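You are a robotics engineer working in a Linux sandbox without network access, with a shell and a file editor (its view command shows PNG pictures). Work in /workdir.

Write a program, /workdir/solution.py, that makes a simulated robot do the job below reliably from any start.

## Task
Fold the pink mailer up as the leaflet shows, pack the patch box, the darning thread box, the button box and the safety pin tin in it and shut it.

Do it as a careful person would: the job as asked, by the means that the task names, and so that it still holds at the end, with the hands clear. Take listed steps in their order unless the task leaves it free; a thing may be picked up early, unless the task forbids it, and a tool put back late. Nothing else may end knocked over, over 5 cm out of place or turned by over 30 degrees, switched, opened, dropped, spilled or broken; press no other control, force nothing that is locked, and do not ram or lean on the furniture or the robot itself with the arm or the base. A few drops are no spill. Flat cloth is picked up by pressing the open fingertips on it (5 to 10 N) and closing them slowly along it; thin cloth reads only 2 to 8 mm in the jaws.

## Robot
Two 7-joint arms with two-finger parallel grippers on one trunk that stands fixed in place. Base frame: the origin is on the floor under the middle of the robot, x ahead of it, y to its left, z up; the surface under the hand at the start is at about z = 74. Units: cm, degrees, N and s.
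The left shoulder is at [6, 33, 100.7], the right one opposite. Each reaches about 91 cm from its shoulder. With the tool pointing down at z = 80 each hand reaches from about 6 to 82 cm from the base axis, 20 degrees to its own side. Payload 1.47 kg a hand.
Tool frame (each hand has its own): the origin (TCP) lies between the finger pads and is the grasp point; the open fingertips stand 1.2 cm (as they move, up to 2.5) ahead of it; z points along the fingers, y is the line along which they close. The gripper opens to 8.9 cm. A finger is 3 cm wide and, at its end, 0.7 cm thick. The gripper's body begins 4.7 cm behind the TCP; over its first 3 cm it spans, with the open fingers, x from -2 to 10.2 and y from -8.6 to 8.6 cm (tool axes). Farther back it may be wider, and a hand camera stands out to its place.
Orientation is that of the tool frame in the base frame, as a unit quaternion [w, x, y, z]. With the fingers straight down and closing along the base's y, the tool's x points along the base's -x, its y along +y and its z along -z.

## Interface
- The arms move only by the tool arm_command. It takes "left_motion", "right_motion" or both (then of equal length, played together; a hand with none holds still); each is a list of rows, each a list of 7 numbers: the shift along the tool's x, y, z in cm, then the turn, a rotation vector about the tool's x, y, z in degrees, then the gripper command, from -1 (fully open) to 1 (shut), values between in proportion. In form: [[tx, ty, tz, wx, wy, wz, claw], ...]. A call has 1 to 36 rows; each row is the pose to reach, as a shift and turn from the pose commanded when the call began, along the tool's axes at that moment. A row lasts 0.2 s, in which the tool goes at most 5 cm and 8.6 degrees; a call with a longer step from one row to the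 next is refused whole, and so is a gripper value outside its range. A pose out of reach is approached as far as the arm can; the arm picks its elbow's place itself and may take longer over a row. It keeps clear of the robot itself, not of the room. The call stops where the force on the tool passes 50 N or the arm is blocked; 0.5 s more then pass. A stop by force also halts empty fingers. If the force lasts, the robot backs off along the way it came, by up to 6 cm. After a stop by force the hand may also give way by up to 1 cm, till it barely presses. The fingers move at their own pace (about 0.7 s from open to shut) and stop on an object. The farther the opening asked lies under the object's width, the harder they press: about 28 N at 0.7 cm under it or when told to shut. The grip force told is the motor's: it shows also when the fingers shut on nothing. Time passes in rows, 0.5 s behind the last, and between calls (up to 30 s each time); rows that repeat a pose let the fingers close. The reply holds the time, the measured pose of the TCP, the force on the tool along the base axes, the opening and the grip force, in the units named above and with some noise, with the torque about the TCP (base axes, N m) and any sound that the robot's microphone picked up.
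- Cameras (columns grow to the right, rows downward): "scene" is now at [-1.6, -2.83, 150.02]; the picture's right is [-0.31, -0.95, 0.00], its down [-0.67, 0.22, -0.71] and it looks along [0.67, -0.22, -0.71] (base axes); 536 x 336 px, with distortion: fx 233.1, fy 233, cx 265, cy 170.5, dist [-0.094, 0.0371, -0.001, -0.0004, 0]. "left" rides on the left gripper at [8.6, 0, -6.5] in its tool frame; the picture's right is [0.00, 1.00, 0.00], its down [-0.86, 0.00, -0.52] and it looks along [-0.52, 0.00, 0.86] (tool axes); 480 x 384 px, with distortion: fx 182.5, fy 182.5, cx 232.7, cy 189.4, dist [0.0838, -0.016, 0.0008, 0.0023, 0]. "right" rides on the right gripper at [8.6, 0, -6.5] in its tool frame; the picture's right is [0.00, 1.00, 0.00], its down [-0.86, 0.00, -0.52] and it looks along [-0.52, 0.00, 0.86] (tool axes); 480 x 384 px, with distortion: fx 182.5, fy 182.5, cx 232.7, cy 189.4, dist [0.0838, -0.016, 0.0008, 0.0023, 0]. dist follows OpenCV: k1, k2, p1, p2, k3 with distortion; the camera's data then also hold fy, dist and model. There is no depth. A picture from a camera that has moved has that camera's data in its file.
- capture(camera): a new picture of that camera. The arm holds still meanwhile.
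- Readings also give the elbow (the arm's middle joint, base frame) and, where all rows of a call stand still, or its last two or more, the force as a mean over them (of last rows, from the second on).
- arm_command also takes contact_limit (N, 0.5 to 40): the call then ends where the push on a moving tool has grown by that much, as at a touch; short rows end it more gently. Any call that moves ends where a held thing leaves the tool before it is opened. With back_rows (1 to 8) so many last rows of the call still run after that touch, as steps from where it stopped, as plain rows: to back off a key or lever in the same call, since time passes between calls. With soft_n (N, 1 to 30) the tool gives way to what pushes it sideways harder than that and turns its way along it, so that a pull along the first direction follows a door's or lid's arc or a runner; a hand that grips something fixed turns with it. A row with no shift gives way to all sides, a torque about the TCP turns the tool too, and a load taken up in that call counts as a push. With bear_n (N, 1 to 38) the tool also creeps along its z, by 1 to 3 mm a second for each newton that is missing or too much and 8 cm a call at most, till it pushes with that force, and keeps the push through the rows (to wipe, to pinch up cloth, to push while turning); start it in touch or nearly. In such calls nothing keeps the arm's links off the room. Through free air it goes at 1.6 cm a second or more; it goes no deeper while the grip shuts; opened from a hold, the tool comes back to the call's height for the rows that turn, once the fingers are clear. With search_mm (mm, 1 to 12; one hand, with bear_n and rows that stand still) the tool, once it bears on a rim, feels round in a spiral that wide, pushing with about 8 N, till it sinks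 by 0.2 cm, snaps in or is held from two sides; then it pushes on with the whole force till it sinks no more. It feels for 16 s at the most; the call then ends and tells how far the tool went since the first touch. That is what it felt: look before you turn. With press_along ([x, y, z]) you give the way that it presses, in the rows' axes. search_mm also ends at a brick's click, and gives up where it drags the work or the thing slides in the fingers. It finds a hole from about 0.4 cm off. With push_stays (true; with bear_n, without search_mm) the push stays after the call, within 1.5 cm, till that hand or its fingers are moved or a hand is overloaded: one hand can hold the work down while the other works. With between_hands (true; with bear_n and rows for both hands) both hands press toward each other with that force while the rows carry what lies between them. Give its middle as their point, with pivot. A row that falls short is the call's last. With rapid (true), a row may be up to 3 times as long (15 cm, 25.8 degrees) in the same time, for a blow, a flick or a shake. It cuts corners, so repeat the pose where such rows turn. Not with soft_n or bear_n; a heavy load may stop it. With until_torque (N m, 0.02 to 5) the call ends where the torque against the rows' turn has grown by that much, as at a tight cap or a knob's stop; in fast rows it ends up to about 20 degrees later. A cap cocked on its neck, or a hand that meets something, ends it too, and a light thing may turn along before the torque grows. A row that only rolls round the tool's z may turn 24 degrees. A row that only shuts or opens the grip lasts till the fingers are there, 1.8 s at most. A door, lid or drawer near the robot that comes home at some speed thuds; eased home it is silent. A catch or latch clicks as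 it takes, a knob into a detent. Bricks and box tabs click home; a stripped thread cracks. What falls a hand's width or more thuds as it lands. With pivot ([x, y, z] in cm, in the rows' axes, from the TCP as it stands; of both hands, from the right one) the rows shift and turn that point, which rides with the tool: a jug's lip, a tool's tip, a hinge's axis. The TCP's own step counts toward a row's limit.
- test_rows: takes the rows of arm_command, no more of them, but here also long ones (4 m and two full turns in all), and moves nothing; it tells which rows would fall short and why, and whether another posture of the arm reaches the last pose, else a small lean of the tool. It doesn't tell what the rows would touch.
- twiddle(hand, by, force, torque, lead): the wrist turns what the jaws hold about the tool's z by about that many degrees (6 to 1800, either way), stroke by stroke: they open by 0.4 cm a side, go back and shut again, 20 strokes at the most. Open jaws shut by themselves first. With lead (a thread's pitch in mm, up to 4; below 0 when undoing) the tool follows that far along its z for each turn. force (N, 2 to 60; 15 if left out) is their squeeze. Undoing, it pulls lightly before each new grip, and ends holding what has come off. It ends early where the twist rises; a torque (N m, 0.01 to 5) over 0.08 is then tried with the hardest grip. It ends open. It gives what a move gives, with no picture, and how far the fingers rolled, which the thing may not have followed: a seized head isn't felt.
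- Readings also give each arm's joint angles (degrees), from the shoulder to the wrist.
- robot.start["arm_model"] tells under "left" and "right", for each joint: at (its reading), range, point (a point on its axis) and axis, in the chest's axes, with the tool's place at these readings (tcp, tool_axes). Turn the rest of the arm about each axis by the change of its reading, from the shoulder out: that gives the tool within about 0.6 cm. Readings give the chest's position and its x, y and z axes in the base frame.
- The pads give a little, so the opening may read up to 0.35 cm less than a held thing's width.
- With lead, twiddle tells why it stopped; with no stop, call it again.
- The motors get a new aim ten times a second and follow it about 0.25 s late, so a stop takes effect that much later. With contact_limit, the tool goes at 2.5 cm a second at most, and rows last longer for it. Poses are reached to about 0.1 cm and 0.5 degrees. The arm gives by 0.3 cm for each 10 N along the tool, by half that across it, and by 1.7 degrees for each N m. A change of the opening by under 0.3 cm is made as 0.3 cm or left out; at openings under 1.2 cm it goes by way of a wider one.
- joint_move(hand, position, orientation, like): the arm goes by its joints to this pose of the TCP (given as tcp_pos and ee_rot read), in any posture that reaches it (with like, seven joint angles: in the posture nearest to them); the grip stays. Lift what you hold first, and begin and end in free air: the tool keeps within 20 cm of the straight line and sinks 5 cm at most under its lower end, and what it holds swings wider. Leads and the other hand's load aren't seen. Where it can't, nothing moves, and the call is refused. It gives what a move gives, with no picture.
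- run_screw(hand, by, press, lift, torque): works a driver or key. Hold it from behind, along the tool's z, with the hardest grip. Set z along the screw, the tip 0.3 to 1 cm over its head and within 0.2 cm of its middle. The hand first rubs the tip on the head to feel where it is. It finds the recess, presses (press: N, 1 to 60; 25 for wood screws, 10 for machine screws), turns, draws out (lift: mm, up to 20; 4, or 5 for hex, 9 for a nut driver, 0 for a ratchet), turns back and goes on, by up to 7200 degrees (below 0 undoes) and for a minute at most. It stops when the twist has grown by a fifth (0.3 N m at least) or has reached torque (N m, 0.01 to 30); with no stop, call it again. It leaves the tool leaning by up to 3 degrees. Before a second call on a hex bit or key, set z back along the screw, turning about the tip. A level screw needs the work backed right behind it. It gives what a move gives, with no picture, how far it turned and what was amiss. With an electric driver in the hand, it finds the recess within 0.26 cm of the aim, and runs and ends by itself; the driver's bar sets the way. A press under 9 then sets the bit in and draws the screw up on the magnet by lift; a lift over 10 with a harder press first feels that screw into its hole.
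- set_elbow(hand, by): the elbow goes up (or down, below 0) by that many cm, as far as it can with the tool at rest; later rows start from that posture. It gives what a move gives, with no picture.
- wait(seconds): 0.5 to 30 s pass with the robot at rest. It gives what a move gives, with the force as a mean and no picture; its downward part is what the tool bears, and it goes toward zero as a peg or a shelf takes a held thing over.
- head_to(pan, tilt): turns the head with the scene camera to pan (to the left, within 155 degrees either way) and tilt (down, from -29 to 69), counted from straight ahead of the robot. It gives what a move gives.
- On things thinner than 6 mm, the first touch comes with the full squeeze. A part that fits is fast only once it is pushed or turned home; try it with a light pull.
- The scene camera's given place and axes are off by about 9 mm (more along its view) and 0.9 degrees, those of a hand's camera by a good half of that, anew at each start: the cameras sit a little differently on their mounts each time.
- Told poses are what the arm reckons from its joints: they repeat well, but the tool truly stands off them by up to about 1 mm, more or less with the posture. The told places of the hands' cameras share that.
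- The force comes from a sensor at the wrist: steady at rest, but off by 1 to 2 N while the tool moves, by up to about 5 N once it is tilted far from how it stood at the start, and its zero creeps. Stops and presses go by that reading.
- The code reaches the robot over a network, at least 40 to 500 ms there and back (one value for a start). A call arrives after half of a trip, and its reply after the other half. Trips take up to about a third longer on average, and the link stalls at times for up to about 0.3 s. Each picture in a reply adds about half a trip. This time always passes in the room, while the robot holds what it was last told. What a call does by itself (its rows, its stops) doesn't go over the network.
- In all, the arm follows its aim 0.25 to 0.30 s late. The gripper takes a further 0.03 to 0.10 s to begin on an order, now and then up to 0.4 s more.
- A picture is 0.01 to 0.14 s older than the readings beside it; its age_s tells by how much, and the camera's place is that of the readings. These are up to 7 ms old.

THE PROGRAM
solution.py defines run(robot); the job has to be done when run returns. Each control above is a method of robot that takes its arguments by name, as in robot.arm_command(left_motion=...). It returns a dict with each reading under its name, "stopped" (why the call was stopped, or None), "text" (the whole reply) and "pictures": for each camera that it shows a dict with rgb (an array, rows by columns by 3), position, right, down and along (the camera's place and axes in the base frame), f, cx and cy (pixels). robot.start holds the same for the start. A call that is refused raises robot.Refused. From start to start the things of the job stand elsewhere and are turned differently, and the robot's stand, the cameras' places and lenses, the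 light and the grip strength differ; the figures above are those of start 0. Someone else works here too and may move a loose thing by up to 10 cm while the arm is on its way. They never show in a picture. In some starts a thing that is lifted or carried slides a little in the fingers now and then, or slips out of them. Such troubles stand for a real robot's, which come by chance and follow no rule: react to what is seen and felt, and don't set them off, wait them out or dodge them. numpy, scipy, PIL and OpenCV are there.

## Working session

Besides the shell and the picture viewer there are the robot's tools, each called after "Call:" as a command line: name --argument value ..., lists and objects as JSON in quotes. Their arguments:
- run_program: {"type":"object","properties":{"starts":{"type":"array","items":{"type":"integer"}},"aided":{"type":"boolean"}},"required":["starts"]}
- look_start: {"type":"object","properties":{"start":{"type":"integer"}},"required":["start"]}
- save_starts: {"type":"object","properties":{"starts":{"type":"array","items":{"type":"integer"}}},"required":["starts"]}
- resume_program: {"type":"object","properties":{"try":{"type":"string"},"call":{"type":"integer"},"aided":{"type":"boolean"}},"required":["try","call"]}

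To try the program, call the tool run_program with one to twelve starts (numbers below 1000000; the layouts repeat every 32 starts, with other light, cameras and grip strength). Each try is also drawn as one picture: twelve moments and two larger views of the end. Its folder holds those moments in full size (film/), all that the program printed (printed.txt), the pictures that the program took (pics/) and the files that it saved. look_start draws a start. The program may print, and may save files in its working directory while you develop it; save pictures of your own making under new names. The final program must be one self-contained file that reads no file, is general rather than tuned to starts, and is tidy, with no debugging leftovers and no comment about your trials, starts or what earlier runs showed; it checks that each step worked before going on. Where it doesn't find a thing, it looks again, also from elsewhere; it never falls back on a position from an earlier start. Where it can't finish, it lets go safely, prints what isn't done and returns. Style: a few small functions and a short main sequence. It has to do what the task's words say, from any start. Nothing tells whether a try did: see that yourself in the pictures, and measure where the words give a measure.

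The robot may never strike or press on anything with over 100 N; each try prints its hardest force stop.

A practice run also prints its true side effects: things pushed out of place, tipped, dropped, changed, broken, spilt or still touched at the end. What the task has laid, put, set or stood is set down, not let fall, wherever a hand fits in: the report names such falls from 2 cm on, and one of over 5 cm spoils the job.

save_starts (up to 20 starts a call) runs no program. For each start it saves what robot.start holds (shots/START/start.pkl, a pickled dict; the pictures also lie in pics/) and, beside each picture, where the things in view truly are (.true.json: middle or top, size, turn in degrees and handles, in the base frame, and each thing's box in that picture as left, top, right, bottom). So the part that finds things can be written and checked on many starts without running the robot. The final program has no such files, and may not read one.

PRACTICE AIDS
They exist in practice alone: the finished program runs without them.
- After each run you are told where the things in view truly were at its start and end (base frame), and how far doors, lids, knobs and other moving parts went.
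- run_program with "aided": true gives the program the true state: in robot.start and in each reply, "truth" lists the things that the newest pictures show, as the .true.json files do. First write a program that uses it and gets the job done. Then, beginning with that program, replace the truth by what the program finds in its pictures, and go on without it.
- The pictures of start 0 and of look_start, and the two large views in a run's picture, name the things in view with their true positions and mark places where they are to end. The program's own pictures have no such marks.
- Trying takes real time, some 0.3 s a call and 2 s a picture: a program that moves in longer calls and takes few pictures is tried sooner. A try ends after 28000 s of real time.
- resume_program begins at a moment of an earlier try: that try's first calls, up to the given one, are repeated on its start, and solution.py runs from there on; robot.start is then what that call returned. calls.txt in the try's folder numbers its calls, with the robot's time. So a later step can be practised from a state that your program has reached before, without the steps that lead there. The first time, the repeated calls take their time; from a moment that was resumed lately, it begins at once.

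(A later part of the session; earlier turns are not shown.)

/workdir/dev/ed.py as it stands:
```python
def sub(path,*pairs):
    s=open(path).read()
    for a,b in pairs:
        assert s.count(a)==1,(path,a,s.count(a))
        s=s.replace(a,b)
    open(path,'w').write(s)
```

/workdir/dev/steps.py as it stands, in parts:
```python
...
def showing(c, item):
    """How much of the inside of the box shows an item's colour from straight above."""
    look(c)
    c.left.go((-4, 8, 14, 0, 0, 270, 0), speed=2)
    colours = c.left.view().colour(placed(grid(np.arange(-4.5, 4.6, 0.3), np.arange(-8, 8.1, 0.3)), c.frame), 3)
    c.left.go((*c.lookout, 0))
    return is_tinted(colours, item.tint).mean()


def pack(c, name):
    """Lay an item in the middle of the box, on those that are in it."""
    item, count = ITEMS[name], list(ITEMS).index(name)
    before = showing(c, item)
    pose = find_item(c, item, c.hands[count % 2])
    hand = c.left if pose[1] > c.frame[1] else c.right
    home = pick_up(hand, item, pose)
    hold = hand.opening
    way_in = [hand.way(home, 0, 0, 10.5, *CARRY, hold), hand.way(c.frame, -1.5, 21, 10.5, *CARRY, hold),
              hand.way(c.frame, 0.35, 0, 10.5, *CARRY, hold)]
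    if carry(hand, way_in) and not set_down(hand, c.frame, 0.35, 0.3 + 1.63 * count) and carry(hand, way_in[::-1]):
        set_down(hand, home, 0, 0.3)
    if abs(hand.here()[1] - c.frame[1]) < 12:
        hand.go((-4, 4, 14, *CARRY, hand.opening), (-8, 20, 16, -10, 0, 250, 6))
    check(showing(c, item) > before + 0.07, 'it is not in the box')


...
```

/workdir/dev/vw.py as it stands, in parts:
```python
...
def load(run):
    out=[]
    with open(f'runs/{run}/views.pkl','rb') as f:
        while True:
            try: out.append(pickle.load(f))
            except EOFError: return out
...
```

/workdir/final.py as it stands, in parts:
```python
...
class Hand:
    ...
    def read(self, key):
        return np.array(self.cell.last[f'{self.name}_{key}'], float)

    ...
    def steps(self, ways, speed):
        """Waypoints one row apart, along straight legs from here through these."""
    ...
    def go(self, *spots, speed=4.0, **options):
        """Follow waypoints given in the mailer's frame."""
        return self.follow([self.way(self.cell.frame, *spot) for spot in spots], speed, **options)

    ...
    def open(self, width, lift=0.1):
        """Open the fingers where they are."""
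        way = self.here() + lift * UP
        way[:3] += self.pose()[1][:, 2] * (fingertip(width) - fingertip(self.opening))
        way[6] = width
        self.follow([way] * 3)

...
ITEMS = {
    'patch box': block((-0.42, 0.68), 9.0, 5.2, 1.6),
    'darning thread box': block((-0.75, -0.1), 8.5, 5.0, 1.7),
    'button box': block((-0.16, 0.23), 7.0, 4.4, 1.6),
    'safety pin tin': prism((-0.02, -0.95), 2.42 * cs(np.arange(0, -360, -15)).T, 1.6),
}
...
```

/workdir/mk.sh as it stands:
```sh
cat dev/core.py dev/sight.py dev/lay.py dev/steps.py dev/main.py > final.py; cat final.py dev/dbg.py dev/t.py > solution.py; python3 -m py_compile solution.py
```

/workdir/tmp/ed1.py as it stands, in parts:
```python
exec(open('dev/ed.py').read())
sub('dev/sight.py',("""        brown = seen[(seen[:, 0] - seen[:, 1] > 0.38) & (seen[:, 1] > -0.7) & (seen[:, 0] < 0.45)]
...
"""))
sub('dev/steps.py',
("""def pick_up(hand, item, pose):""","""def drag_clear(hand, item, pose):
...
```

```bash
cd /workdir && ls; ls runs 2>/dev/null | tail -20; cat dev/dbg.py | head -180; cat dev/drop.sh; cat dev/t_drop.py
```

```text
__pycache__
dev
final.py
final_v1.py
mk.sh
montage_072.png
old
pics
runs
shots
solution.py
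start0
tmp
074_start1018
074_start1020
076_start1012
077_start1012
078_start1018
079_start1019
079_start1020
079_start1022
079_start1023
079_start1024
079_start1025
079_start1026
079_start1027
079_start1028
079_start1029
079_start1030
079_start1031
080_start1026
081_start1026
082_start1026

# ---------------- development helpers ----------------
def dprint(*a,**k):
    with open('log.txt','a') as f: print(*a,file=f)
np.set_printoptions(precision=1, suppress=True, linewidth=200)
_SH={'left':'L','right':'R','front':'f','back':'b','ear':'E','wall':'W','inner':'i','outer':'o','top':'t','lid':'l','wing':'G','tuck':'T','flap':''}
ANG={}
def angles(r):
    a={''.join(_SH[w] for w in t['name'].split()[2:]):t['now'] for t in r.get('truth',[]) if 'now' in t}
    ANG.update(a); return a
def thing(r,name='pink mailer'):
    for t in r.get('truth',[]):
        if t['name']==name: return t
def true_frame(c):
    m=thing(c.last)
    if m: c.frame=np.array([*m['centre'][:2],(m['yaw']+90+180)%360-180])
    return c.frame
def dbg_panels(A):
    g=lambda k:A.get(k,0.)
    def H(p,ax,a):
        T=np.eye(4); R=Rotation.from_rotvec(np.array(ax,float)*a,degrees=True).as_matrix(); p=np.array([*p,.15]); T[:3,:3]=R; T[:3,3]=p-R@p; return T
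    rect=lambda x0,x1,y0,y1:[(x0,y0),(x1,y0),(x1,y1),(x0,y1)]
    P={'base':(np.eye(4),rect(-5.15,5.15,-9.3,9.3))}
    f=H((-5.13,0),(0,1,0),g('fW')); b=H((5.16,0),(0,-1,0),g('bW')); l=b@H((12.88,0),(0,-1,0),g('l'))
    P['fW']=(f,rect(-12.8,-5.13,-9,9)); P['bW']=(b,rect(5.16,12.88,-9,9)); P['l']=(l,rect(12.88,22.84,-8.22,8.22))
    P['T']=(l@H((22.84,0),(0,-1,0),g('T')),[(22.84,-7.75),(28.5,-7.75),(29.85,-6.4),(29.85,6.4),(28.5,7.75),(22.84,7.75)])
    for n,s in (('L',1),('R',-1)):
        m=lambda q,sx=1:[(sx*x,s*y) for x,y in q]; ax=(s,0,0)
        ear=[(5.45,9),(12.65,9),(12.55,11.2),(11.1,13.7),(5.45,13.7)]
        P[n+'fE']=(f@H((0,9*s),ax,g(n+'fE')),m(ear,-1)); P[n+'bE']=(b@H((0,9*s),ax,g(n+'bE')),m(ear))
        P[n+'G']=(l@H((0,8.22*s),ax,g(n+'lG')),m([(13.1,8.22),(13.3,9.6),(14.3,11.7),(16,13.8),(18,15.2),(19.8,14.5),(21.2,11.6),(22.3,8.22)]))
        o=H((0,9.32*s),ax,g(n+'oW')); t=o@H((0,17.02*s),ax,g(n+'Wt')); i=t@H((0,17.7*s),ax,g(n+'iW'))
        P[n+'oW']=(o,m(rect(-5.3,5.3,9.32,17.02))); P[n+'iW']=(i,m([(-4.9,17.7),(4.9,17.7),(4.6,25.3),(-4.6,25.3)]))
    return P
def dbg_grip(w):
    t=fingertip(w); out={}
    def box(x0,x1,y0,y1,z0,z1,s=.8):
        g=np.meshgrid(*[np.linspace(a,b,max(2,int(abs(b-a)/s)+1)) for a,b in ((x0,x1),(y0,y1),(z0,z1))]); return np.stack(g,-1).reshape(-1,3)
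    both=lambda p:np.vstack([p,p*[1,-1,1]])
    out['tip']=both(box(-1.5,1.5,w/2,w/2+.6,t-1.1,t-.05,.3))
    out['finger']=both(box(-1.4,1.4,w/2,w/2+1.15,t-4,t-1.2,.4))
    k=5+.41*w
    out['knuckle']=both(np.vstack([box(-1.5,1.5,w/2+1,w/2+2.5,t-5.7,t-5.2,.6),box(-1.6,1.6,1,k,-5,-3.8,.6)]))
    out['body']=box(-3.7,3.7,-4.6,4.6,-12,-6,1.2); out['palm']=box(-2,2,-4,4,-6,-4.7,1.)
    out['conn']=box(-5.8,-3.7,-1.5,1.5,-12.2,-8.3,1.); out['cam']=box(3.7,11,-2.1,2.1,-10,-6.6,1.)
    out['wrist']=box(-4,4,-4,4,-28,-12,2.)
    return out
def dbg_near(c,h,A=None,lim=.45,way=None):
    place,axes=h.pose() if way is None else tool_pose(way); w=float(h.read('width')) if way is None else way[6]
    Q=turn('z',c.frame[2]); M=np.array([*c.frame[:2],TABLE]); res=[]
    pan=dbg_panels(ANG if A is None else A)
    for gn,p in dbg_grip(max(w,0)).items():
        q=(p@axes.T+place-M)@Q
        if gn!='tip' and q[:,2].min()<lim: res.append(f'{gn}-table{q[:,2].min():.1f}')
        for pn,(T,poly) in pan.items():
            u=(q-T[:3,3])@T[:3,:3]; v=u[abs(u[:,2]-.15)<lim+.3]
            if not len(v): continue
            poly=np.array(poly); e=np.roll(poly,-1,0)-poly; n=np.c_[e[:,1],-e[:,0]]/np.linalg.norm(e,axis=1)[:,None]
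            if (n[0]@(poly.mean(0)-poly[0]))>0: n=-n
            d=np.hypot(np.maximum(((v[:,None,:2]-poly)*n).sum(-1).max(1),0),np.maximum(abs(v[:,2]-.15)-.15,0)).min()
            if d<lim: res.append(f'{gn}-{pn}{d:.1f}')
    return res
def dbg_hands(pa,wa,pb,wb):
    from scipy.spatial import cKDTree
    P=[np.vstack(list(dbg_grip(max(w,0)).values()))@p[1].T+p[0] for p,w in ((pa,wa),(pb,wb))]
    return cKDTree(P[0]).query(P[1][::3],distance_upper_bound=4)[0].min()
_last={}
import sys,pickle
def caller():
    f=sys._getframe(1); names=[]
    while f:
        n=f.f_code.co_name
        if n in ('attempt','run'): break
        if n not in ('_dcall','call','follow','go','bear','_dview','view','wait','log','caller','<listcomp>','<genexpr>','_dspot','_dspoti','_dpink','_dsteps','sight'): names.append(n)
        f=f.f_back
    return '<'.join(names[:2])
def log(c,tag='',h=None,full=False):
    r=c.last; A=angles(r); m=thing(r); Q=turn('z',c.frame[2]); s=f'#{c.n} {tag}'
    for k in ([h] if h else []):
        s+=f" {k.name[0].upper()}{(Q.T@(k.here()[:3]-[*c.frame[:2],TABLE]))} F{Q.T@k.read('contact_force')}"
        if k.read('gripper_force')>5 and k.read('width')>.1: s+=f" w{k.read('width'):.2f}"
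    s+=' '+' '.join(f'{k}={v:.0f}' for k,v in sorted(A.items()) if (abs(v-_last.get(k,0))>1.5 or full and abs(v)>1.5))
    _last.update({k:v for k,v in A.items() if abs(v-_last.get(k,0))>1.5})
    if m:
        d=np.r_[Q[:2,:2].T@(m['centre'][:2]-c.frame[:2]),(m['yaw']+90-c.frame[2]+180)%360-180]
        if abs(d[:2]).max()>.25 or abs(d[2])>1.4 or m['tilt']>1: s+=f" dM{d} tilt{m['tilt']}"
    if h and h.read('gripper_force')>5 and h.read('width')>3.5 and 'pack' in tag:
        for k in [c.item]:
            t=thing(r,k)
            if t:
                y=h.here()[5]-180; s+=f" held{turn('z',-y)@(t['centre']-h.here()[:3])} yaw{(t['yaw']-y+90)%180-90:.0f} tilt{t.get('tilt')} t{r['clock']:.1f}"; break
    dprint(s)
_call=Cell.call; Cell.n=0
def _dcall(c,control,**a):
    r=_call(c,control,**a); c.n+=1; angles(r)
    for h in c.hands:
        if f'{h.name}_motion' in a and not r['stopped']: h.opening=(1-a[f'{h.name}_motion'][-1][6])*4.45
    with open('trace.txt','a') as f: f.write(repr((c.n,control,[(h.here().round(1).tolist(),r[h.name+'_joint angles'],r[h.name+'_elbow']) for h in (c.left,c.right)],dict(ANG),caller()))+'\n')
    ex=[x for x in r['text'].split('head pan, tilt')[-1].split('\n')[1:] if x and not x.startswith(('stops so far','Pictures','truth','hardest press'))]
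    ex+=[l for l in r['text'].split('head pan, tilt')[0].split('\n') if 'reach' in l or 'sound' in l or 'hear' in l]
    ex=[x.replace('; the commanded pose is now the measured one','') for x in ex if 'as much as was asked' not in x]
    if control!='capture': log(c,caller()+(' JM' if control=='joint_move' else ''),c.left if 'left_motion' in a else c.right if 'right_motion' in a else None)
    if ex and control!='capture': dprint(f'  !{c.n} {caller()}',' | '.join(ex)[:220],flush=True)
    return r
Cell.call=_dcall
_steps=Hand.steps
def _dsteps(h,ways,speed):
    out=_steps(h,ways,speed); o=h.other
    if out and np.linalg.norm(np.array(out)[:,:3]-o.here()[:3],axis=1).min()<35:
        d=min(dbg_hands(tool_pose(w),w[6],o.pose(),float(o.read('width'))) for w in out[::max(1,len(out)//8)]+[out[-1]])
        if d<.8: dprint(f'  !{h.cell.n+1} HANDS {d:.1f} {caller()}')
    return out
Hand.steps=_dsteps
_spot=spot
def _dspot(views,what,poses):
    pose=_spot(views,what,poses); c=_cell[0]; name=next((k for k,v in ITEMS.items() if v is what),'pink mailer'); t=thing(c.last,name); e=''
    if pose is None: dprint(f'  see#{c.n} {name[:4]} NONE {caller()}'); return
    if t:
        e=pose-[*t['centre'][:2],t['yaw']+90*(name[1]=='i')]; e[2]=wrapped(e[2]) if name[1]=='i' else (e[2]+90)%180-90
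        e=np.array2string(e,precision=2)
    ag=fit(views,what,pose)[1]
    dprint(f'  see#{c.n} {name[:4]} {pose} err{e} share {ag.any(0).mean():.2f} {caller()}')
    return pose
spot=_dspot
_spoti=spot_item
def _dspoti(view,what,poses):
    pose=_spoti(view,what,poses); c=_cell[0]; name=next(k for k,v in ITEMS.items() if v is what); t=thing(c.last,name); e=''
    if pose is None: dprint(f'  see#{c.n} {name[:4]} NONE {caller()}'); return
    if t:
        e=pose-[*t['centre'][:2],t['yaw']]; e[2]=((e[2]+90)%180-90)*(name[0]!='s'); e=np.array2string(e,precision=2)
    dprint(f'  see#{c.n} {name[:4]} {pose} err{e} share {likeness(view,what,pose[None],.12)[0]:.2f} {caller()}')
    return pose
spot_item=_dspoti
_pink=pink_at
def _dpink(c,*a):
    v=_pink(c,*a); dprint(f'  pink#{c.n} {v:.2f} {caller()}'); return v
pink_at=_dpink
_fit=fit
def _dfit(views,what,pose,mounts=()):
    r=_fit(views,what,pose,mounts)
    if mounts: dprint('  mounts',*mounts,np.array2string(r[1].mean(1),precision=2))
    return r
fit=_dfit
_cell=[]; _init=Cell.__init__
def _dinit(c,robot): _init(c,robot); _cell[:]=[c]
Cell.__init__=_dinit
_view=Cell.view
def _dview(c,camera):
    v=_view(c,camera)
    with open('views.pkl','ab') as f: pickle.dump((c.n,camera,{**v.picture,'rgb':cv2.imencode('.png',v.picture['rgb'])[1]},v.mount.copy(),c.frame.copy(),c.last.get('truth'),caller()),f)
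    return v
Cell.view=_dview
_attempt=attempt
def attempt(c,name,*a):
    c.item=a[-1]
    dprint(f'>> {c.n} {name} | frame={c.frame.round(2).tolist()} mounts={[m.round(2).tolist() for m in c.mounts.values()][:2]}'); ok=_attempt(c,name,*a)
    dprint(f'== {c.n} {name} {ok}',' '.join(f'{k}={v:.0f}' for k,v in sorted(ANG.items()) if abs(v)>1.5)); return ok
_check=check
def check(cond,trouble):
    if not cond: dprint(f'  FAIL#{_cell[0].n} {trouble}')
    _check(cond,trouble)
def resumed(robot,frame=None,openings=None,outline=None,mounts=None):
    c=Cell(robot)
    for h,o in zip(c.hands,openings or (None,None)):
        if o is not None: h.opening=o
    if frame is None: true_frame(c)
    else: c.frame=np.array(frame,float)
    if outline is not None: c.outline=outline
    if outline is BOX or outline is HALF_BOX: c.lookout=BEFORE_BOX
    for k,m in zip(('left','right'),mounts or ()): c.mounts[k][:]=m
    return c
_showing=showing
def showing(c,item):
    v=_showing(c,item); dprint(f'  show#{c.n} {v:.3f}'); return v
(cat dev/t_drop.py; echo "DROPS=$1") > dev/t.py; sh mk.sh
# practice only: let go of chosen items over the box; DROPS = {item number: y}
_carry=carry
def carry(hand, ways):
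    c=hand.cell; k=list(ITEMS).index(c.item)
    if k not in DROPS: return _carry(hand, ways)
    y=DROPS.pop(k); _carry(hand, ways[:2])
    hand.follow([ways[1]+(ways[2]-ways[1])*(21-y)/21]); hand.open(hand.read('width')+0.8,0); c.wait(1)
    state(c,f'dropped {k} at {y}'); return False
def state(c,tag):
    Q=turn('z',c.frame[2]); c.view('scene')
    print(tag,[(t['name'][:4],(Q.T@(t['centre']-np.array([*c.frame[:2],74]))).round(1).tolist(),round(t['yaw']-c.frame[2])%180,t['tilt']) for t in c.last['truth'] if t['name'] in ITEMS and abs(t['centre'][1]-c.frame[1])<25])
def run(robot):
    c=resumed(robot,None,None,BOX,MOUNTS); todo=plan(c)[9:]
    while todo and attempt(c,*todo[0]):
        if todo.pop(0)[0].endswith('tin'): state(c,'packed')
    print('left:',[t[0] for t in todo][:1])
MOUNTS=[[0.47, 0.14, -0.8, -0.24, 0.72, 0.03], [0.54, -0.32, 0.2, -0.62, -0.31, 0.18]]
```

```bash
cd /workdir && cat runs/080_start1026/printed.txt | cut -c1-400 | head -40; grep -n "show#\|FAIL\|>>" runs/080_start1026/log.txt | cut -c1-140; grep -h "show#" runs/079_*/log.txt | awk '{print $2}' | tr '\n' ' '; cat dev/vw.py
```

```text
dropped 0 at 4.5 [('patc', [0.0, 4.5, 1.1], 179, 0)]
Trouble trying to pack the safety pin tin: it is not in the box.
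Trouble trying to pack the safety pin tin: it is not in sight.
Trouble trying to pack the safety pin tin: it is not in sight.
Trouble trying to pack the safety pin tin: it is not in sight.
Trouble trying to pack the safety pin tin: it is not in sight.
Trouble trying to pack the safety pin tin: it is not in sight.
left: ['pack the safety pin tin']
1:>> 0 pack the patch box | frame=[48.2, 0.1, -2.0] mounts=[[0.47, 0.14, -0.8, -0.24, 0.72, 0.03], [0.54, -0.32, 0.2, -0.62, -0.31, 0.18]]
5:  show#5 0.000
29:  show#30 0.208
31:>> 30 pack the darning thread box | frame=[48.22, 0.1, -2.0] mounts=[[0.47, 0.14, -0.8, -0.24, 0.72, 0.03], [0.54, -0.32, 0.2, -0.62, -0.
35:  show#35 0.000
60:  show#61 0.179
62:>> 61 pack the button box | frame=[48.26, 0.13, -1.95] mounts=[[0.47, 0.14, -0.8, -0.24, 0.72, 0.03], [0.54, -0.32, 0.2, -0.62, -0.31, 0.
66:  show#66 0.085
91:  show#92 0.263
93:>> 92 pack the safety pin tin | frame=[48.27, 0.12, -1.86] mounts=[[0.47, 0.14, -0.8, -0.24, 0.72, 0.03], [0.54, -0.32, 0.2, -0.62, -0.31
97:  show#97 0.010
122:  show#123 0.019
123:  FAIL#123 it is not in the box
128:  show#130 0.019
155:  show#159 0.012
182:  show#188 0.018
209:  show#217 0.020
236:  show#246 0.020
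0.000 0.223 0.000 0.180 0.035 0.219 0.008 0.168 0.000 0.234 0.000 0.000 0.000 0.185 0.046 0.216 0.011 0.172 0.000 0.238 0.000 0.185 0.041 0.210 0.013 0.174 0.000 0.244 0.000 0.188 0.045 0.226 0.011 0.171 0.000 0.000 0.000 0.227 0.000 0.193 0.048 0.203 0.012 0.181 0.000 0.000 0.000 0.234 0.000 0.000 0.000 0.165 0.051 0.219 0.011 0.170 0.000 0.228 0.000 0.171 0.042 0.217 0.011 0.170 0.000 0.238 0.000 0.000 0.000 0.193 0.047 0.213 0.011 0.176 0.000 0.232 0.000 0.172 0.041 0.050 0.232 0.012 0.165 0.000 0.237 0.000 0.186 0.050 0.232 0.012 0.175 0.000 0.234 0.000 0.168 0.056 0.238 0.010 0.168 0.000 0.225 0.000 0.000 0.000 0.154 0.047 0.247 0.005 0.171 # usage: vw.py run n [n...] : montage of saved views with outline at true pose
import sys,pickle,glob
exec(open('final.py').read())
def load(run):
    out=[]
    with open(f'runs/{run}/views.pkl','rb') as f:
        while True:
            try: out.append(pickle.load(f))
            except EOFError: return out
def mk(v):
    p=dict(v[2]); p['rgb']=cv2.imdecode(p['rgb'],1); return View(p,v[3])
def px(view,spots,h):
    rays,lens=view.rays(spots,h),view.picture
    x,y=np.moveaxis(rays[...,:2]/np.maximum(rays[...,2:],1e-3),-1,0); k1,k2,p1,p2,_=lens['dist']; r=np.minimum(x*x+y*y,4); g=1+k1*r+k2*r*r
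    return np.stack([lens['cx']+lens['f']*(x*g+2*p1*x*y+p2*(r+2*x*x)),lens['cy']+lens['fy']*(y*g+2*p2*x*y+p1*(r+2*y*y))],-1)
def truth(v):
    m=next((t for t in v[5] or [] if t['name']=='pink mailer'),None)
    return np.array([*m['centre'][:2],wrapped(m['yaw']+90)]) if m else v[4]
if __name__=='__main__':
    V=load(sys.argv[1]); sh=globals()[sys.argv[2]]; ims=[]
    for n in sys.argv[3:]:
        v=next(v for v in V if v[0]==int(n)); w=mk(v); im=w.picture['rgb'][...,::-1].copy(); t=truth(v)
        P,N,H=w.outline(sh,t); ag=fit([w],sh,t)[1][0]
        for p,a in zip(px(w,P,H),ag): cv2.circle(im,tuple(int(round(q)) for q in p),1,(0,255,0) if a else (255,0,0),-1)
        cv2.putText(im,f'{n} {v[1]}',(5,15),0,.5,(0,255,255)); ims.append(cv2.resize(im,(480,384)))
    while len(ims)%2: ims.append(ims[0]*0)
    cv2.imwrite('tmp/m.png',np.vstack([np.hstack(ims[i:i+2]) for i in range(0,len(ims),2)]))
```

```bash
cd /workdir && cat > tmp/sh.py <<'E'
import sys
sys.argv=['x']
exec(open('dev/vw.py').read().split("if __name__")[0])
V=load('080_start1026')
ims=[]
for n in (97,123,130):
    v=next(v for v in V if v[0]==n); im=cv2.imdecode(v[2]['rgb'],1)[...,::-1]
    ims.append(im)
    print(n,v[1],[(t['name'],t['centre'],t.get('tilt'),t['yaw']) for t in v[5] if t['name'] in ITEMS])
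cv2.imwrite('tmp/m.png',np.hstack(ims))
E
python3 tmp/sh.py
```

```text
Traceback (most recent call last):
  File "/workdir/tmp/sh.py", line 7, in <module>
    v=next(v for v in V if v[0]==n); im=cv2.imdecode(v[2]['rgb'],1)[...,::-1]
StopIteration
```

View /workdir/tmp/m.png

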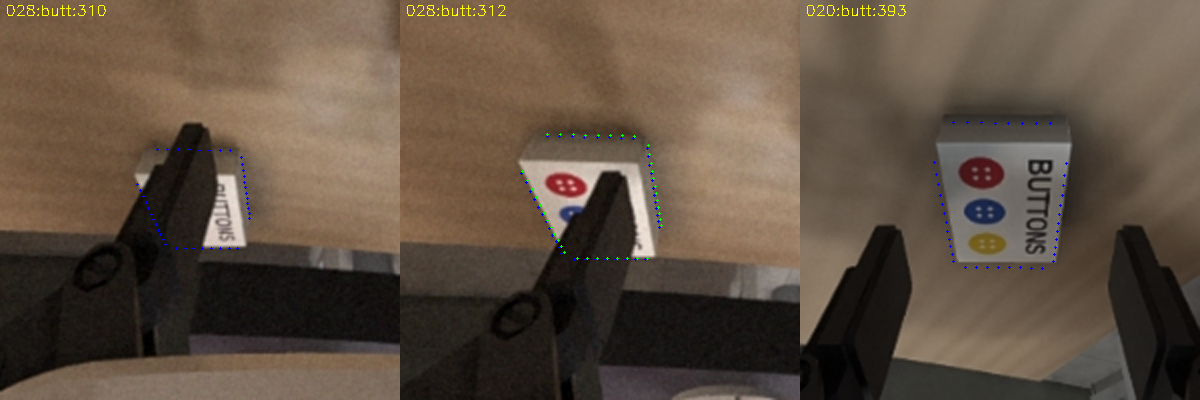

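```bash
cd /workdir && cat > tmp/sh.py <<'E'
import sys
sys.argv=['x']
exec(open('dev/vw.py').read().split("if __name__")[0])
V=[v for v in load('080_start1026') if v[6].startswith('showing')]
print([(v[0],v[6]) for v in V])
ims=[]
for v in V[6:9]:
    im=cv2.imdecode(v[2]['rgb'],1)[...,::-1]
    ims.append(im)
    print(v[0],v[1],[(t['name'],t['centre'],t.get('tilt'),t['yaw']) for t in v[5] if t['name'] in ITEMS])
cv2.imwrite('tmp/m.png',np.hstack(ims))
E
python3 tmp/sh.py
```

```text
[(4, 'showing<showing'), (29, 'showing<showing'), (34, 'showing<showing'), (60, 'showing<showing'), (65, 'showing<showing'), (91, 'showing<showing'), (96, 'showing<showing'), (122, 'showing<showing'), (129, 'showing<showing'), (158, 'showing<showing'), (187, 'showing<showing'), (216, 'showing<showing'), (245, 'showing<showing')]
96 left [('patch box', [48.4, 4.7, 75.1], 0, -3.0), ('darning thread box', [48.9, -0.2, 76.0], 21, -3.0), ('button box', [48.7, 0.1, 77.8], 21, -2.0), ('safety pin tin', [55.7, -36.3, 74.8], 0, -67.0)]
122 left [('patch box', [48.4, 4.7, 75.1], 0, -3.0), ('darning thread box', [48.9, -0.2, 76.0], 20, -3.0), ('button box', [48.7, 0.0, 77.8], 20, -2.0), ('safety pin tin', [48.2, -5.7, 76.7], 90, -5.0)]
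129 left [('patch box', [48.4, 4.7, 75.1], 0, -3.0), ('darning thread box', [48.9, -0.2, 76.0], 20, -3.0), ('button box', [48.7, 0.0, 77.8], 20, -2.0), ('safety pin tin', [48.2, -5.7, 76.7], 90, -5.0)]
```

View /workdir/tmp/m.png

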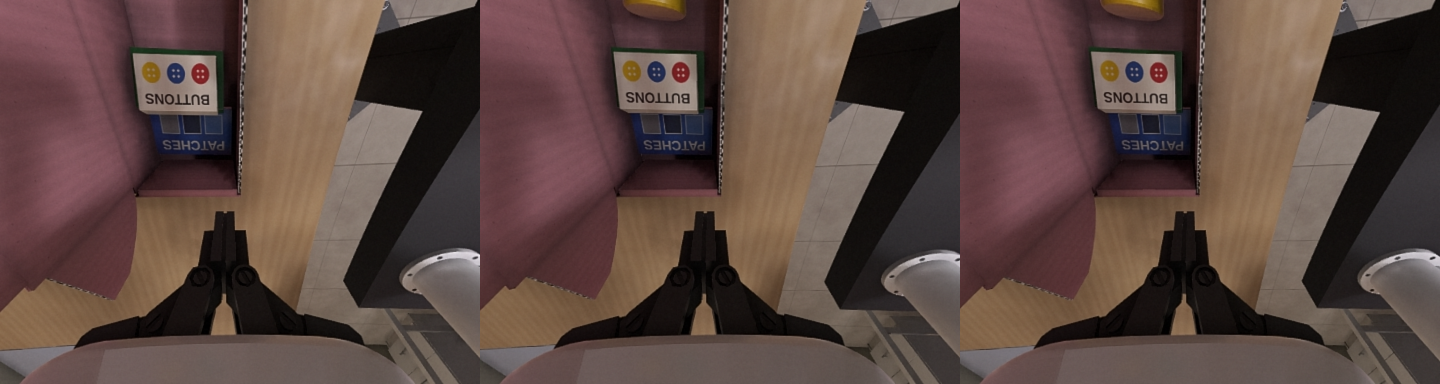

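```bash
cd /workdir && python3 - <<'E'
exec(open('dev/ed.py').read())
sub('dev/steps.py',("c.left.go((-4, 8, 14, 0, 0, 270, 0), speed=2)","c.left.go((-4, 6, 13.5, 0, 15, 270, 0), speed=2)"),("before + 0.07","before + 0.04"))
E
sh dev/drop.sh "{0:4.5}"; cat dev/montage.py
```

```text
import sys,glob,json,os
import numpy as np
from PIL import Image, ImageDraw
runs=sorted(glob.glob(f'runs/{sys.argv[1]}_start*'))
tiles=[]
for r in runs:
    # last top view (left camera looking steeply down over the box)
    js=sorted(glob.glob(r+'/pics/*_left.json'),key=lambda p:int(os.path.basename(p).split('_')[0]))
    tops=[]
    for j in js:
        d=json.load(open(j))
        al=d.get('along') or d.get('looks_along')
        tops.append((j,d))
    last=Image.open(js[-1][:-5]+'.png')
    fin=Image.open(sorted(glob.glob(r+'/film/*.png'))[-1])
    # the top view is the last left picture whose view direction differs from the lookout's
    ref=np.array(tops[-1][1]['along'])
    top=[j for j,d in tops if np.dot(ref,d['along'])<0.95][-1]
    t=Image.open(top[:-5]+'.png')
    tile=Image.new('RGB',(640,256))
    tile.paste(t.resize((320,256)),(0,0)); tile.paste(last.resize((320,256)),(320,0))
    ImageDraw.Draw(tile).text((4,4),r.split('start')[1],fill='yellow')
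    tiles.append(tile)
W=3
im=Image.new('RGB',(640*W,256*((len(tiles)+W-1)//W)))
for k,t in enumerate(tiles): im.paste(t,(640*(k%W),256*(k//W)))
im.save(f'montage_{sys.argv[1]}.png')
```

Call:
resume_program --try "079_start1026" --call 200 --aided true

```text
start 1026: the program ran to its end; ended at 871 s after 200 calls; force stops 0; side effects: none; picture: runs/083_start1026/film.png
truly, at the start (base frame, cm): pink mailer middle [46.8, 0.0, 74.1], turned -90.0 degrees; patch box middle [52.3, 34.4, 74.8], turned 44.0 degrees; pink mailer inside top [47.2, 0.0, 74.3], turned -90.0 degrees; darning thread box middle [45.9, -35.9, 74.8], turned -141.0 degrees; button box middle [41.7, 39.8, 74.8], turned 61.0 degrees; safety pin tin middle [55.7, -36.3, 74.8], turned -67.0 degrees; pink mailer right wall top middle [46.8, -17.4, 74.1], turned to 0.0 degrees (shut 90.0, open 0.0); pink mailer right inner wall middle [46.8, -21.5, 74.1], turned to 0.0 degrees (shut 90.0, open 0.0); pink mailer right outer wall middle [46.8, -13.2, 74.1], turned to -0.0 degrees (shut 90.0, open 0.0); pink mailer right front ear middle [38.0, -11.3, 74.1], turned to -0.0 degrees (shut 90.0, open 0.0); pink mailer right back ear middle [55.7, -11.3, 74.1], turned to 0.0 degrees (shut 90.0, open 0.0); pink mailer front wall middle [37.8, 0.0, 74.1], turned to -0.0 degrees (shut 90.0, open 0.0); pink mailer left front ear middle [37.9, 11.3, 74.1], turned to -0.0 degrees (shut 90.0, open 0.0); pink mailer back wall middle [55.8, 0.0, 74.1], turned to -0.0 degrees (shut 90.0, open 0.0); pink mailer right lid wing middle [64.5, -11.0, 74.1], turned to 0.0 degrees (shut 90.0, open 0.0); pink mailer left outer wall middle [46.8, 13.2, 74.1], turned to -0.0 degrees (shut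 90.0, open 0.0)
truly, at the end (base frame, cm): pink mailer right wall top middle [47.6, -8.8, 81.9], turned to 89.0 degrees (shut 90.0, open 0.0); pink mailer left wall top middle [48.2, 9.2, 81.9], turned to 88.5 degrees (shut 90.0, open 0.0); pink mailer right outer wall middle [47.6, -9.1, 78.0], turned to 89.7 degrees (shut 90.0, open 0.0); pink mailer right lid wing middle [47.9, -7.9, 78.8], turned to 92.6 degrees (shut 90.0, open 0.0); pink mailer right inner wall middle [47.6, -8.4, 78.1], turned to 90.5 degrees (shut 90.0, open 0.0); pink mailer left outer wall middle [48.2, 9.5, 78.0], turned to 89.7 degrees (shut 90.0, open 0.0); pink mailer left lid wing middle [48.4, 8.3, 78.8], turned to 91.0 degrees (shut 90.0, open 0.0); pink mailer lid middle [47.9, 0.2, 81.6], turned to 91.4 degrees (shut 90.0, open 0.0); pink mailer front wall middle [42.7, 0.4, 78.0], turned to 89.3 degrees (shut 90.0, open 0.0); pink mailer tuck flap middle [43.0, 0.4, 77.9], turned to 88.3 degrees (shut 90.0, open 0.0); pink mailer back wall middle [53.0, 0.0, 78.0], turned to 91.0 degrees (shut 90.0, open 0.0)
truly, parts that move: pink mailer right wall top turns from 90 (shut) to 0 (open) degrees: 0 at the start, 0 to 89.6 on the way, 89 at the end; pink mailer right inner wall turns from 90 (shut) to 0 (open) degrees: 0 at the start, 0 to 90.5 on the way, 90.5 at the end; pink mailer right outer wall turns from 90 (shut) to 0 (open) degrees: -0 at the start, -0 to 89.7 on the way, 89.7 at the end; pink mailer right front ear turns from 90 (shut) to 0 (open) degrees: -0 at the start, -0 to 89.5 on the way, 89.5 at the end; pink mailer right back ear turns from 90 (shut) to 0 (open) degrees: 0 at the start, 0 to 89.5 on the way, 89.5 at the end; pink mailer front wall turns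 from 90 (shut) to 0 (open) degrees: -0 at the start, -0 to 91 on the way, 89.3 at the end; pink mailer left front ear turns from 90 (shut) to 0 (open) degrees: -0 at the start, -0 to 89.5 on the way, 89.5 at the end; pink mailer back wall turns from 90 (shut) to 0 (open) degrees: -0 at the start, -0 to 91 on the way, 91 at the end
dropped 0 at 4.5 [('patc', [-0.1, 4.5, 1.1], 0, 0)]
packed [('patc', [-0.0, 4.6, 1.1], 0, 0), ('darn', [0.5, -0.2, 2.0], 0, 21), ('butt', [0.4, -1.2, 3.4], 0, 21), ('safe', [0.0, -5.2, 2.6], 26, 49)]
left: []
```

```bash
cd /workdir && grep "show#\|FAIL\|HANDS" runs/083_start1026/log.txt | tr '\n' ' '; cat > tmp/sh.py <<'E'
import sys
run=sys.argv[1]; sys.argv=['x']
exec(open('dev/vw.py').read().split("if __name__")[0])
V=[v for v in load(run) if v[6].startswith('showing')]
cv2.imwrite('tmp/m.png',np.hstack([cv2.imdecode(v[2]['rgb'],1)[...,::-1] for v in (V[0],V[-2],V[-1])]))
E
python3 tmp/sh.py 083_start1026
```

```text
  show#5 0.000   show#30 0.207   show#35 0.000   show#61 0.166   show#66 0.100   show#92 0.237   show#97 0.009   show#123 0.093 Traceback (most recent call last):
  File "/workdir/tmp/sh.py", line 4, in <module>
    V=[v for v in load(run) if v[6].startswith('showing')]
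                  ~~~~^^^^^
  File "<string>", line 6, in load
FileNotFoundError: [Errno 2] No such file or directory: 'runs/<function run at 0x7fbb84650860>/views.pkl'
```

View /workdir/tmp/m.png

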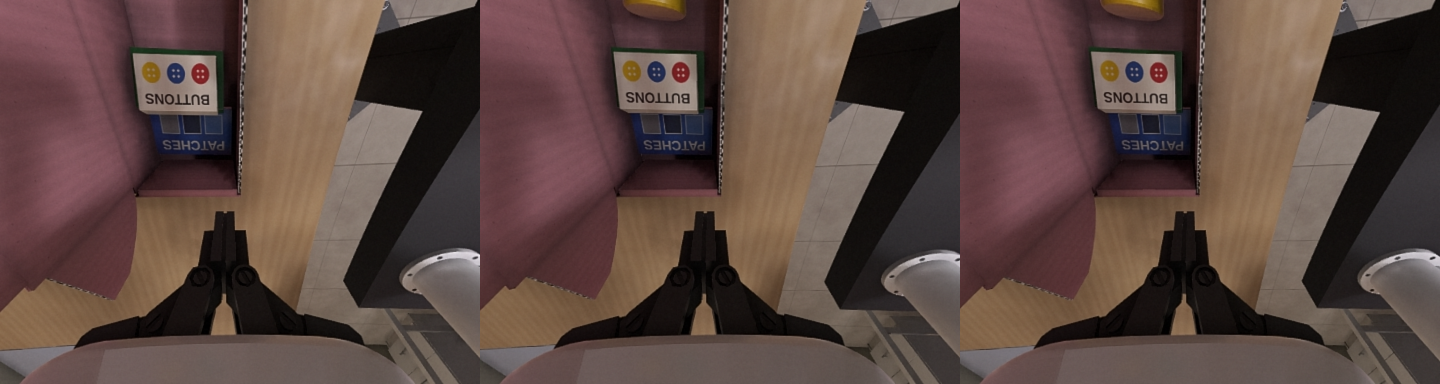

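```bash
cd /workdir && sed -i 's/^run=sys/which=sys/; s/load(run)/load(which)/' tmp/sh.py && python3 tmp/sh.py 083_start1026 && echo ok
```

```text
ok
```

View /workdir/tmp/m.png

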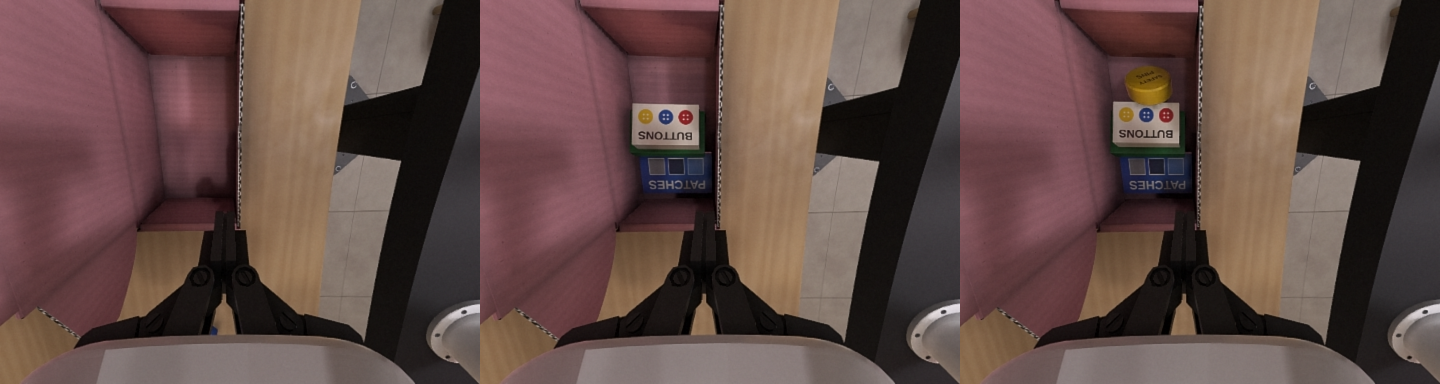

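```bash
cd /workdir && : > dev/t.py; sh mk.sh; cp final.py solution.py; sed -i 's/<0.95\]/<0.985]/' dev/montage.py; python3 -m pyflakes solution.py 2>/dev/null; grep -c "dprint\|truth" solution.py; wc -l solution.py
```

```text
0
1026 solution.py
```

Call:
run_program --starts '[3000,3001,3002,3003,3004,3005,3006,3007,3008,3009,3010,3011]'

```text
start 3000: the program ran to its end; ended at 918 s after 418 calls; force stops 0; side effects: none; picture: runs/084_start3000/film.png
truly, at the start (base frame, cm): pink mailer middle [56.7, 3.4, 74.1], turned -94.0 degrees; patch box middle [63.5, 36.1, 74.8], turned 177.0 degrees; pink mailer inside top [57.1, 3.4, 74.3], turned -94.0 degrees; darning thread box middle [55.3, -27.3, 74.8], turned -162.0 degrees; button box middle [54.0, 40.5, 74.8], turned 90.0 degrees; safety pin tin middle [62.5, -35.1, 74.8], turned 89.0 degrees; pink mailer right front ear middle [47.2, -7.3, 74.1], turned to -0.0 degrees (shut 90.0, open 0.0); pink mailer right inner wall middle [55.4, -18.0, 74.1], turned to 0.0 degrees (shut 90.0, open 0.0); pink mailer right wall top middle [55.6, -13.9, 74.1], turned to 0.0 degrees (shut 90.0, open 0.0); pink mailer right outer wall middle [55.9, -9.7, 74.1], turned to -0.0 degrees (shut 90.0, open 0.0); pink mailer left front ear middle [48.6, 15.3, 74.1], turned to -0.0 degrees (shut 90.0, open 0.0); pink mailer left wall top middle [57.8, 20.8, 74.1], turned to 0.0 degrees (shut 90.0, open 0.0); pink mailer left inner wall middle [58.1, 24.9, 74.1], turned to 0.0 degrees (shut 90.0, open 0.0); pink mailer front wall middle [47.8, 4.0, 74.1], turned to -0.0 degrees (shut 90.0, open 0.0); pink mailer left outer wall middle [57.5, 16.6, 74.1], turned to -0.0 degrees (shut 90.0, open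 0.0); pink mailer right back ear middle [64.8, -8.4, 74.1], turned to 0.0 degrees (shut 90.0, open 0.0)
truly, at the end (base frame, cm): pink mailer right wall top middle [50.0, -5.5, 81.9], turned to 88.5 degrees (shut 90.0, open 0.0); pink mailer left wall top middle [50.6, 12.5, 81.9], turned to 86.3 degrees (shut 90.0, open 0.0); pink mailer right outer wall middle [50.0, -5.9, 78.0], turned to 89.7 degrees (shut 90.0, open 0.0); pink mailer right lid wing middle [50.4, -4.5, 78.8], turned to 93.9 degrees (shut 90.0, open 0.0); pink mailer right inner wall middle [50.1, -5.2, 78.1], turned to 90.9 degrees (shut 90.0, open 0.0); pink mailer left outer wall middle [50.6, 12.8, 78.0], turned to 89.7 degrees (shut 90.0, open 0.0); pink mailer left lid wing middle [50.8, 11.5, 78.8], turned to 92.9 degrees (shut 90.0, open 0.0); pink mailer left inner wall middle [50.5, 12.1, 78.1], turned to 93.2 degrees (shut 90.0, open 0.0); pink mailer lid middle [50.3, 3.5, 81.6], turned to 91.5 degrees (shut 90.0, open 0.0); pink mailer front wall middle [45.1, 3.6, 78.0], turned to 89.3 degrees (shut 90.0, open 0.0); pink mailer tuck flap middle [45.4, 3.6, 77.9], turned to 88.2 degrees (shut 90.0, open 0.0); pink mailer back wall middle [55.4, 3.3, 78.0], turned to 91.0 degrees (shut 90.0, open 0.0)
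truly, parts that move: pink mailer right front ear turns from 90 (shut) to 0 (open) degrees: -0 at the start, -25 to 149.6 on the way, 89.5 at the end; pink mailer right inner wall turns from 90 (shut) to 0 (open) degrees: 0 at the start, 0 to 107.9 on the way, 90.9 at the end; pink mailer right wall top turns from 90 (shut) to 0 (open) degrees: 0 at the start, -0.9 to 98.1 on the way, 88.5 at the end; pink mailer right outer wall turns from 90 (shut) to 0 (open) degrees: -0 at the start, -0 to 90.3 on the way, 89.7 at the end; pink mailer left front ear turns from 90 (shut) to 0 (open) degrees: -0 at the start, -25 to 146 on the way, 89.5 at the end; pink mailer left wall top turns from 90 (shut) to 0 (open) degrees: 0 at the start, 0 to 97.7 on the way, 86.3 at the end; pink mailer left inner wall turns from 90 (shut) to 0 (open) degrees: 0 at the start, 0 to 109.7 on the way, 93.2 at the end; pink mailer front wall turns from 90 (shut) to 0 (open) degrees: -0 at the start, -0.6 to 147.3 on the way, 89.3 at the end
The mailer is folded, packed and shut.

start 3001: the program ran to its end; ended at 854 s after 440 calls; force stops 0; side effects: none; picture: runs/084_start3001/film.png
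truly, at the start (base frame, cm): pink mailer middle [51.9, -1.5, 74.1], turned -96.0 degrees; patch box middle [64.3, 32.6, 74.8], turned -61.0 degrees; pink mailer inside top [52.3, -1.6, 74.3], turned -96.0 degrees; darning thread box middle [49.6, -42.2, 74.8], turned 109.0 degrees; button box middle [45.9, 31.7, 74.8], turned -27.0 degrees; safety pin tin middle [63.3, -34.3, 74.8], turned 54.0 degrees; pink mailer right inner wall middle [49.6, -22.9, 74.1], turned to 0.0 degrees (shut 90.0, open 0.0); pink mailer right wall top middle [50.0, -18.8, 74.1], turned to 0.0 degrees (shut 90.0, open 0.0); pink mailer right outer wall middle [50.5, -14.7, 74.1], turned to -0.0 degrees (shut 90.0, open 0.0); pink mailer right back ear middle [59.5, -13.7, 74.1], turned to 0.0 degrees (shut 90.0, open 0.0); pink mailer left front ear middle [44.3, 10.6, 74.1], turned to -0.0 degrees (shut 90.0, open 0.0); pink mailer left outer wall middle [53.3, 11.6, 74.1], turned to -0.0 degrees (shut 90.0, open 0.0); pink mailer left wall top middle [53.7, 15.7, 74.1], turned to 0.0 degrees (shut 90.0, open 0.0); pink mailer right lid wing middle [68.3, -14.4, 74.1], turned to 0.0 degrees (shut 90.0, open 0.0); pink mailer left inner wall middle [54.2, 19.8, 74.1], turned to 0.0 degrees (shut 90.0, open 0.0); pink mailer front wall middle [43.0, -0.6, 74.1], turned to -0.0 degrees (shut 90.0, open 0.0)
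truly, at the end (base frame, cm): pink mailer right wall top middle [45.1, -11.1, 81.9], turned to 88.1 degrees (shut 90.0, open 0.0); pink mailer left wall top middle [46.3, 6.9, 81.9], turned to 88.1 degrees (shut 90.0, open 0.0); pink mailer right outer wall middle [45.1, -11.4, 78.0], turned to 89.7 degrees (shut 90.0, open 0.0); pink mailer right lid wing middle [45.4, -10.2, 78.8], turned to 91.9 degrees (shut 90.0, open 0.0); pink mailer right inner wall middle [45.1, -10.7, 78.1], turned to 91.3 degrees (shut 90.0, open 0.0); pink mailer left outer wall middle [46.3, 7.3, 78.0], turned to 89.7 degrees (shut 90.0, open 0.0); pink mailer left lid wing middle [46.5, 6.0, 78.8], turned to 92.5 degrees (shut 90.0, open 0.0); pink mailer lid middle [45.7, -2.1, 81.6], turned to 91.4 degrees (shut 90.0, open 0.0); pink mailer front wall middle [40.5, -1.7, 78.0], turned to 89.3 degrees (shut 90.0, open 0.0); pink mailer tuck flap middle [40.8, -1.7, 77.9], turned to 88.3 degrees (shut 90.0, open 0.0); pink mailer back wall middle [50.8, -2.4, 78.0], turned to 91.0 degrees (shut 90.0, open 0.0)
truly, parts that move: pink mailer right inner wall turns from 90 (shut) to 0 (open) degrees: 0 at the start, 0 to 109.1 on the way, 91.3 at the end; pink mailer right wall top turns from 90 (shut) to 0 (open) degrees: 0 at the start, -0.9 to 98.1 on the way, 88.1 at the end; pink mailer right outer wall turns from 90 (shut) to 0 (open) degrees: -0 at the start, -0 to 90.3 on the way, 89.7 at the end; pink mailer right back ear turns from 90 (shut) to 0 (open) degrees: 0 at the start, -69.8 to 147.6 on the way, 89.5 at the end; pink mailer left front ear turns from 90 (shut) to 0 (open) degrees: -0 at the start, -24.6 to 149.1 on the way, 89.5 at the end; pink mailer left outer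 wall turns from 90 (shut) to 0 (open) degrees: -0 at the start, -0 to 90.3 on the way, 89.7 at the end; pink mailer left wall top turns from 90 (shut) to 0 (open) degrees: 0 at the start, 0 to 96.9 on the way, 88.1 at the end; pink mailer right lid wing turns from 90 (shut) to 0 (open) degrees: 0 at the start, 0 to 159.8 on the way, 91.9 at the end
An item slipped out of the fingers.
Trouble trying to pack the safety pin tin: it is not in the box.
The mailer is folded, packed and shut.

start 3002: the program ran to its end; ended at 992 s after 431 calls; force stops 0; side effects: none; picture: runs/084_start3002/film.png
truly, at the start (base frame, cm): pink mailer middle [51.8, 16.8, 74.1], turned -148.0 degrees; patch box middle [54.8, 40.2, 74.8], turned -117.0 degrees; pink mailer inside top [52.0, 16.4, 74.3], turned -148.0 degrees; darning thread box middle [46.1, -29.1, 74.8], turned 55.0 degrees; button box middle [41.2, 49.2, 74.8], turned -132.0 degrees; safety pin tin middle [57.7, -25.0, 74.8], turned -22.0 degrees; pink mailer right lid wing middle [51.8, -4.1, 74.1], turned to 0.0 degrees (shut 90.0, open 0.0); pink mailer right back ear middle [46.9, 3.3, 74.1], turned to 0.0 degrees (shut 90.0, open 0.0); pink mailer right inner wall middle [33.6, 5.4, 74.1], turned to 0.0 degrees (shut 90.0, open 0.0); pink mailer right wall top middle [37.1, 7.6, 74.1], turned to 0.0 degrees (shut 90.0, open 0.0); pink mailer lid middle [61.2, 1.6, 74.1], turned to -0.0 degrees (shut 90.0, open 0.0); pink mailer right outer wall middle [40.6, 9.8, 74.1], turned to -0.0 degrees (shut 90.0, open 0.0); pink mailer tuck flap middle [65.7, -5.6, 74.1], turned to -0.0 degrees (shut 90.0, open 0.0); pink mailer front wall middle [47.1, 24.4, 74.1], turned to 0.0 degrees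 (shut 90.0, open 0.0); pink mailer back wall middle [56.6, 9.1, 74.1], turned to -0.0 degrees (shut 90.0, open 0.0); pink mailer right front ear middle [37.6, 18.3, 74.1], turned to -0.0 degrees (shut 90.0, open 0.0)
truly, at the end (base frame, cm): pink mailer right wall top middle [46.7, -3.0, 81.9], turned to 88.7 degrees (shut 90.0, open 0.0); pink mailer left wall top middle [47.8, 15.0, 81.9], turned to 86.5 degrees (shut 90.0, open 0.0); pink mailer right front ear middle [43.8, -2.8, 77.9], turned to 89.5 degrees (shut 90.0, open 0.0); pink mailer right outer wall middle [46.7, -3.3, 78.0], turned to 89.7 degrees (shut 90.0, open 0.0); pink mailer right lid wing middle [47.0, -2.0, 78.8], turned to 92.9 degrees (shut 90.0, open 0.0); pink mailer right inner wall middle [46.7, -2.6, 78.1], turned to 90.8 degrees (shut 90.0, open 0.0); pink mailer left outer wall middle [47.8, 15.4, 78.0], turned to 89.7 degrees (shut 90.0, open 0.0); pink mailer left lid wing middle [48.0, 14.1, 78.8], turned to 91.9 degrees (shut 90.0, open 0.0); pink mailer left inner wall middle [47.7, 14.6, 78.1], turned to 92.9 degrees (shut 90.0, open 0.0); pink mailer lid middle [47.3, 6.0, 81.6], turned to 91.4 degrees (shut 90.0, open 0.0); pink mailer front wall middle [42.0, 6.3, 78.0], turned to 89.3 degrees (shut 90.0, open 0.0); pink mailer tuck flap middle [42.3, 6.3, 77.9], turned to 88.3 degrees (shut 90.0, open 0.0); pink mailer back wall middle [52.3, 5.7, 78.0], turned to 91.0 degrees (shut 90.0, open 0.0)
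truly, parts that move: pink mailer right lid wing turns from 90 (shut) to 0 (open) degrees: 0 at the start, 0 to 160.4 on the way, 92.9 at the end; pink mailer right back ear turns from 90 (shut) to 0 (open) degrees: 0 at the start, -67.5 to 142.5 on the way, 89.5 at the end; pink mailer right inner wall turns from 90 (shut) to 0 (open) degrees: 0 at the start, 0 to 109.2 on the way, 90.8 at the end; pink mailer right wall top turns from 90 (shut) to 0 (open) degrees: 0 at the start, -1 to 97.8 on the way, 88.7 at the end; pink mailer lid turns from 90 (shut) to 0 (open) degrees: -0 at the start, -0.7 to 91.5 on the way, 91.4 at the end; pink mailer right outer wall turns from 90 (shut) to 0 (open) degrees: -0 at the start, -0 to 90.3 on the way, 89.7 at the end; pink mailer tuck flap turns from 90 (shut) to 0 (open) degrees: -0 at the start, -0 to 128.8 on the way, 88.3 at the end; pink mailer front wall turns from 90 (shut) to 0 (open) degrees: 0 at the start, 0 to 145.6 on the way, 89.3 at the end
The mailer is folded, packed and shut.

start 3003: the program ran to its end; ended at 788 s after 406 calls; force stops 0; side effects: none; picture: runs/084_start3003/film.png
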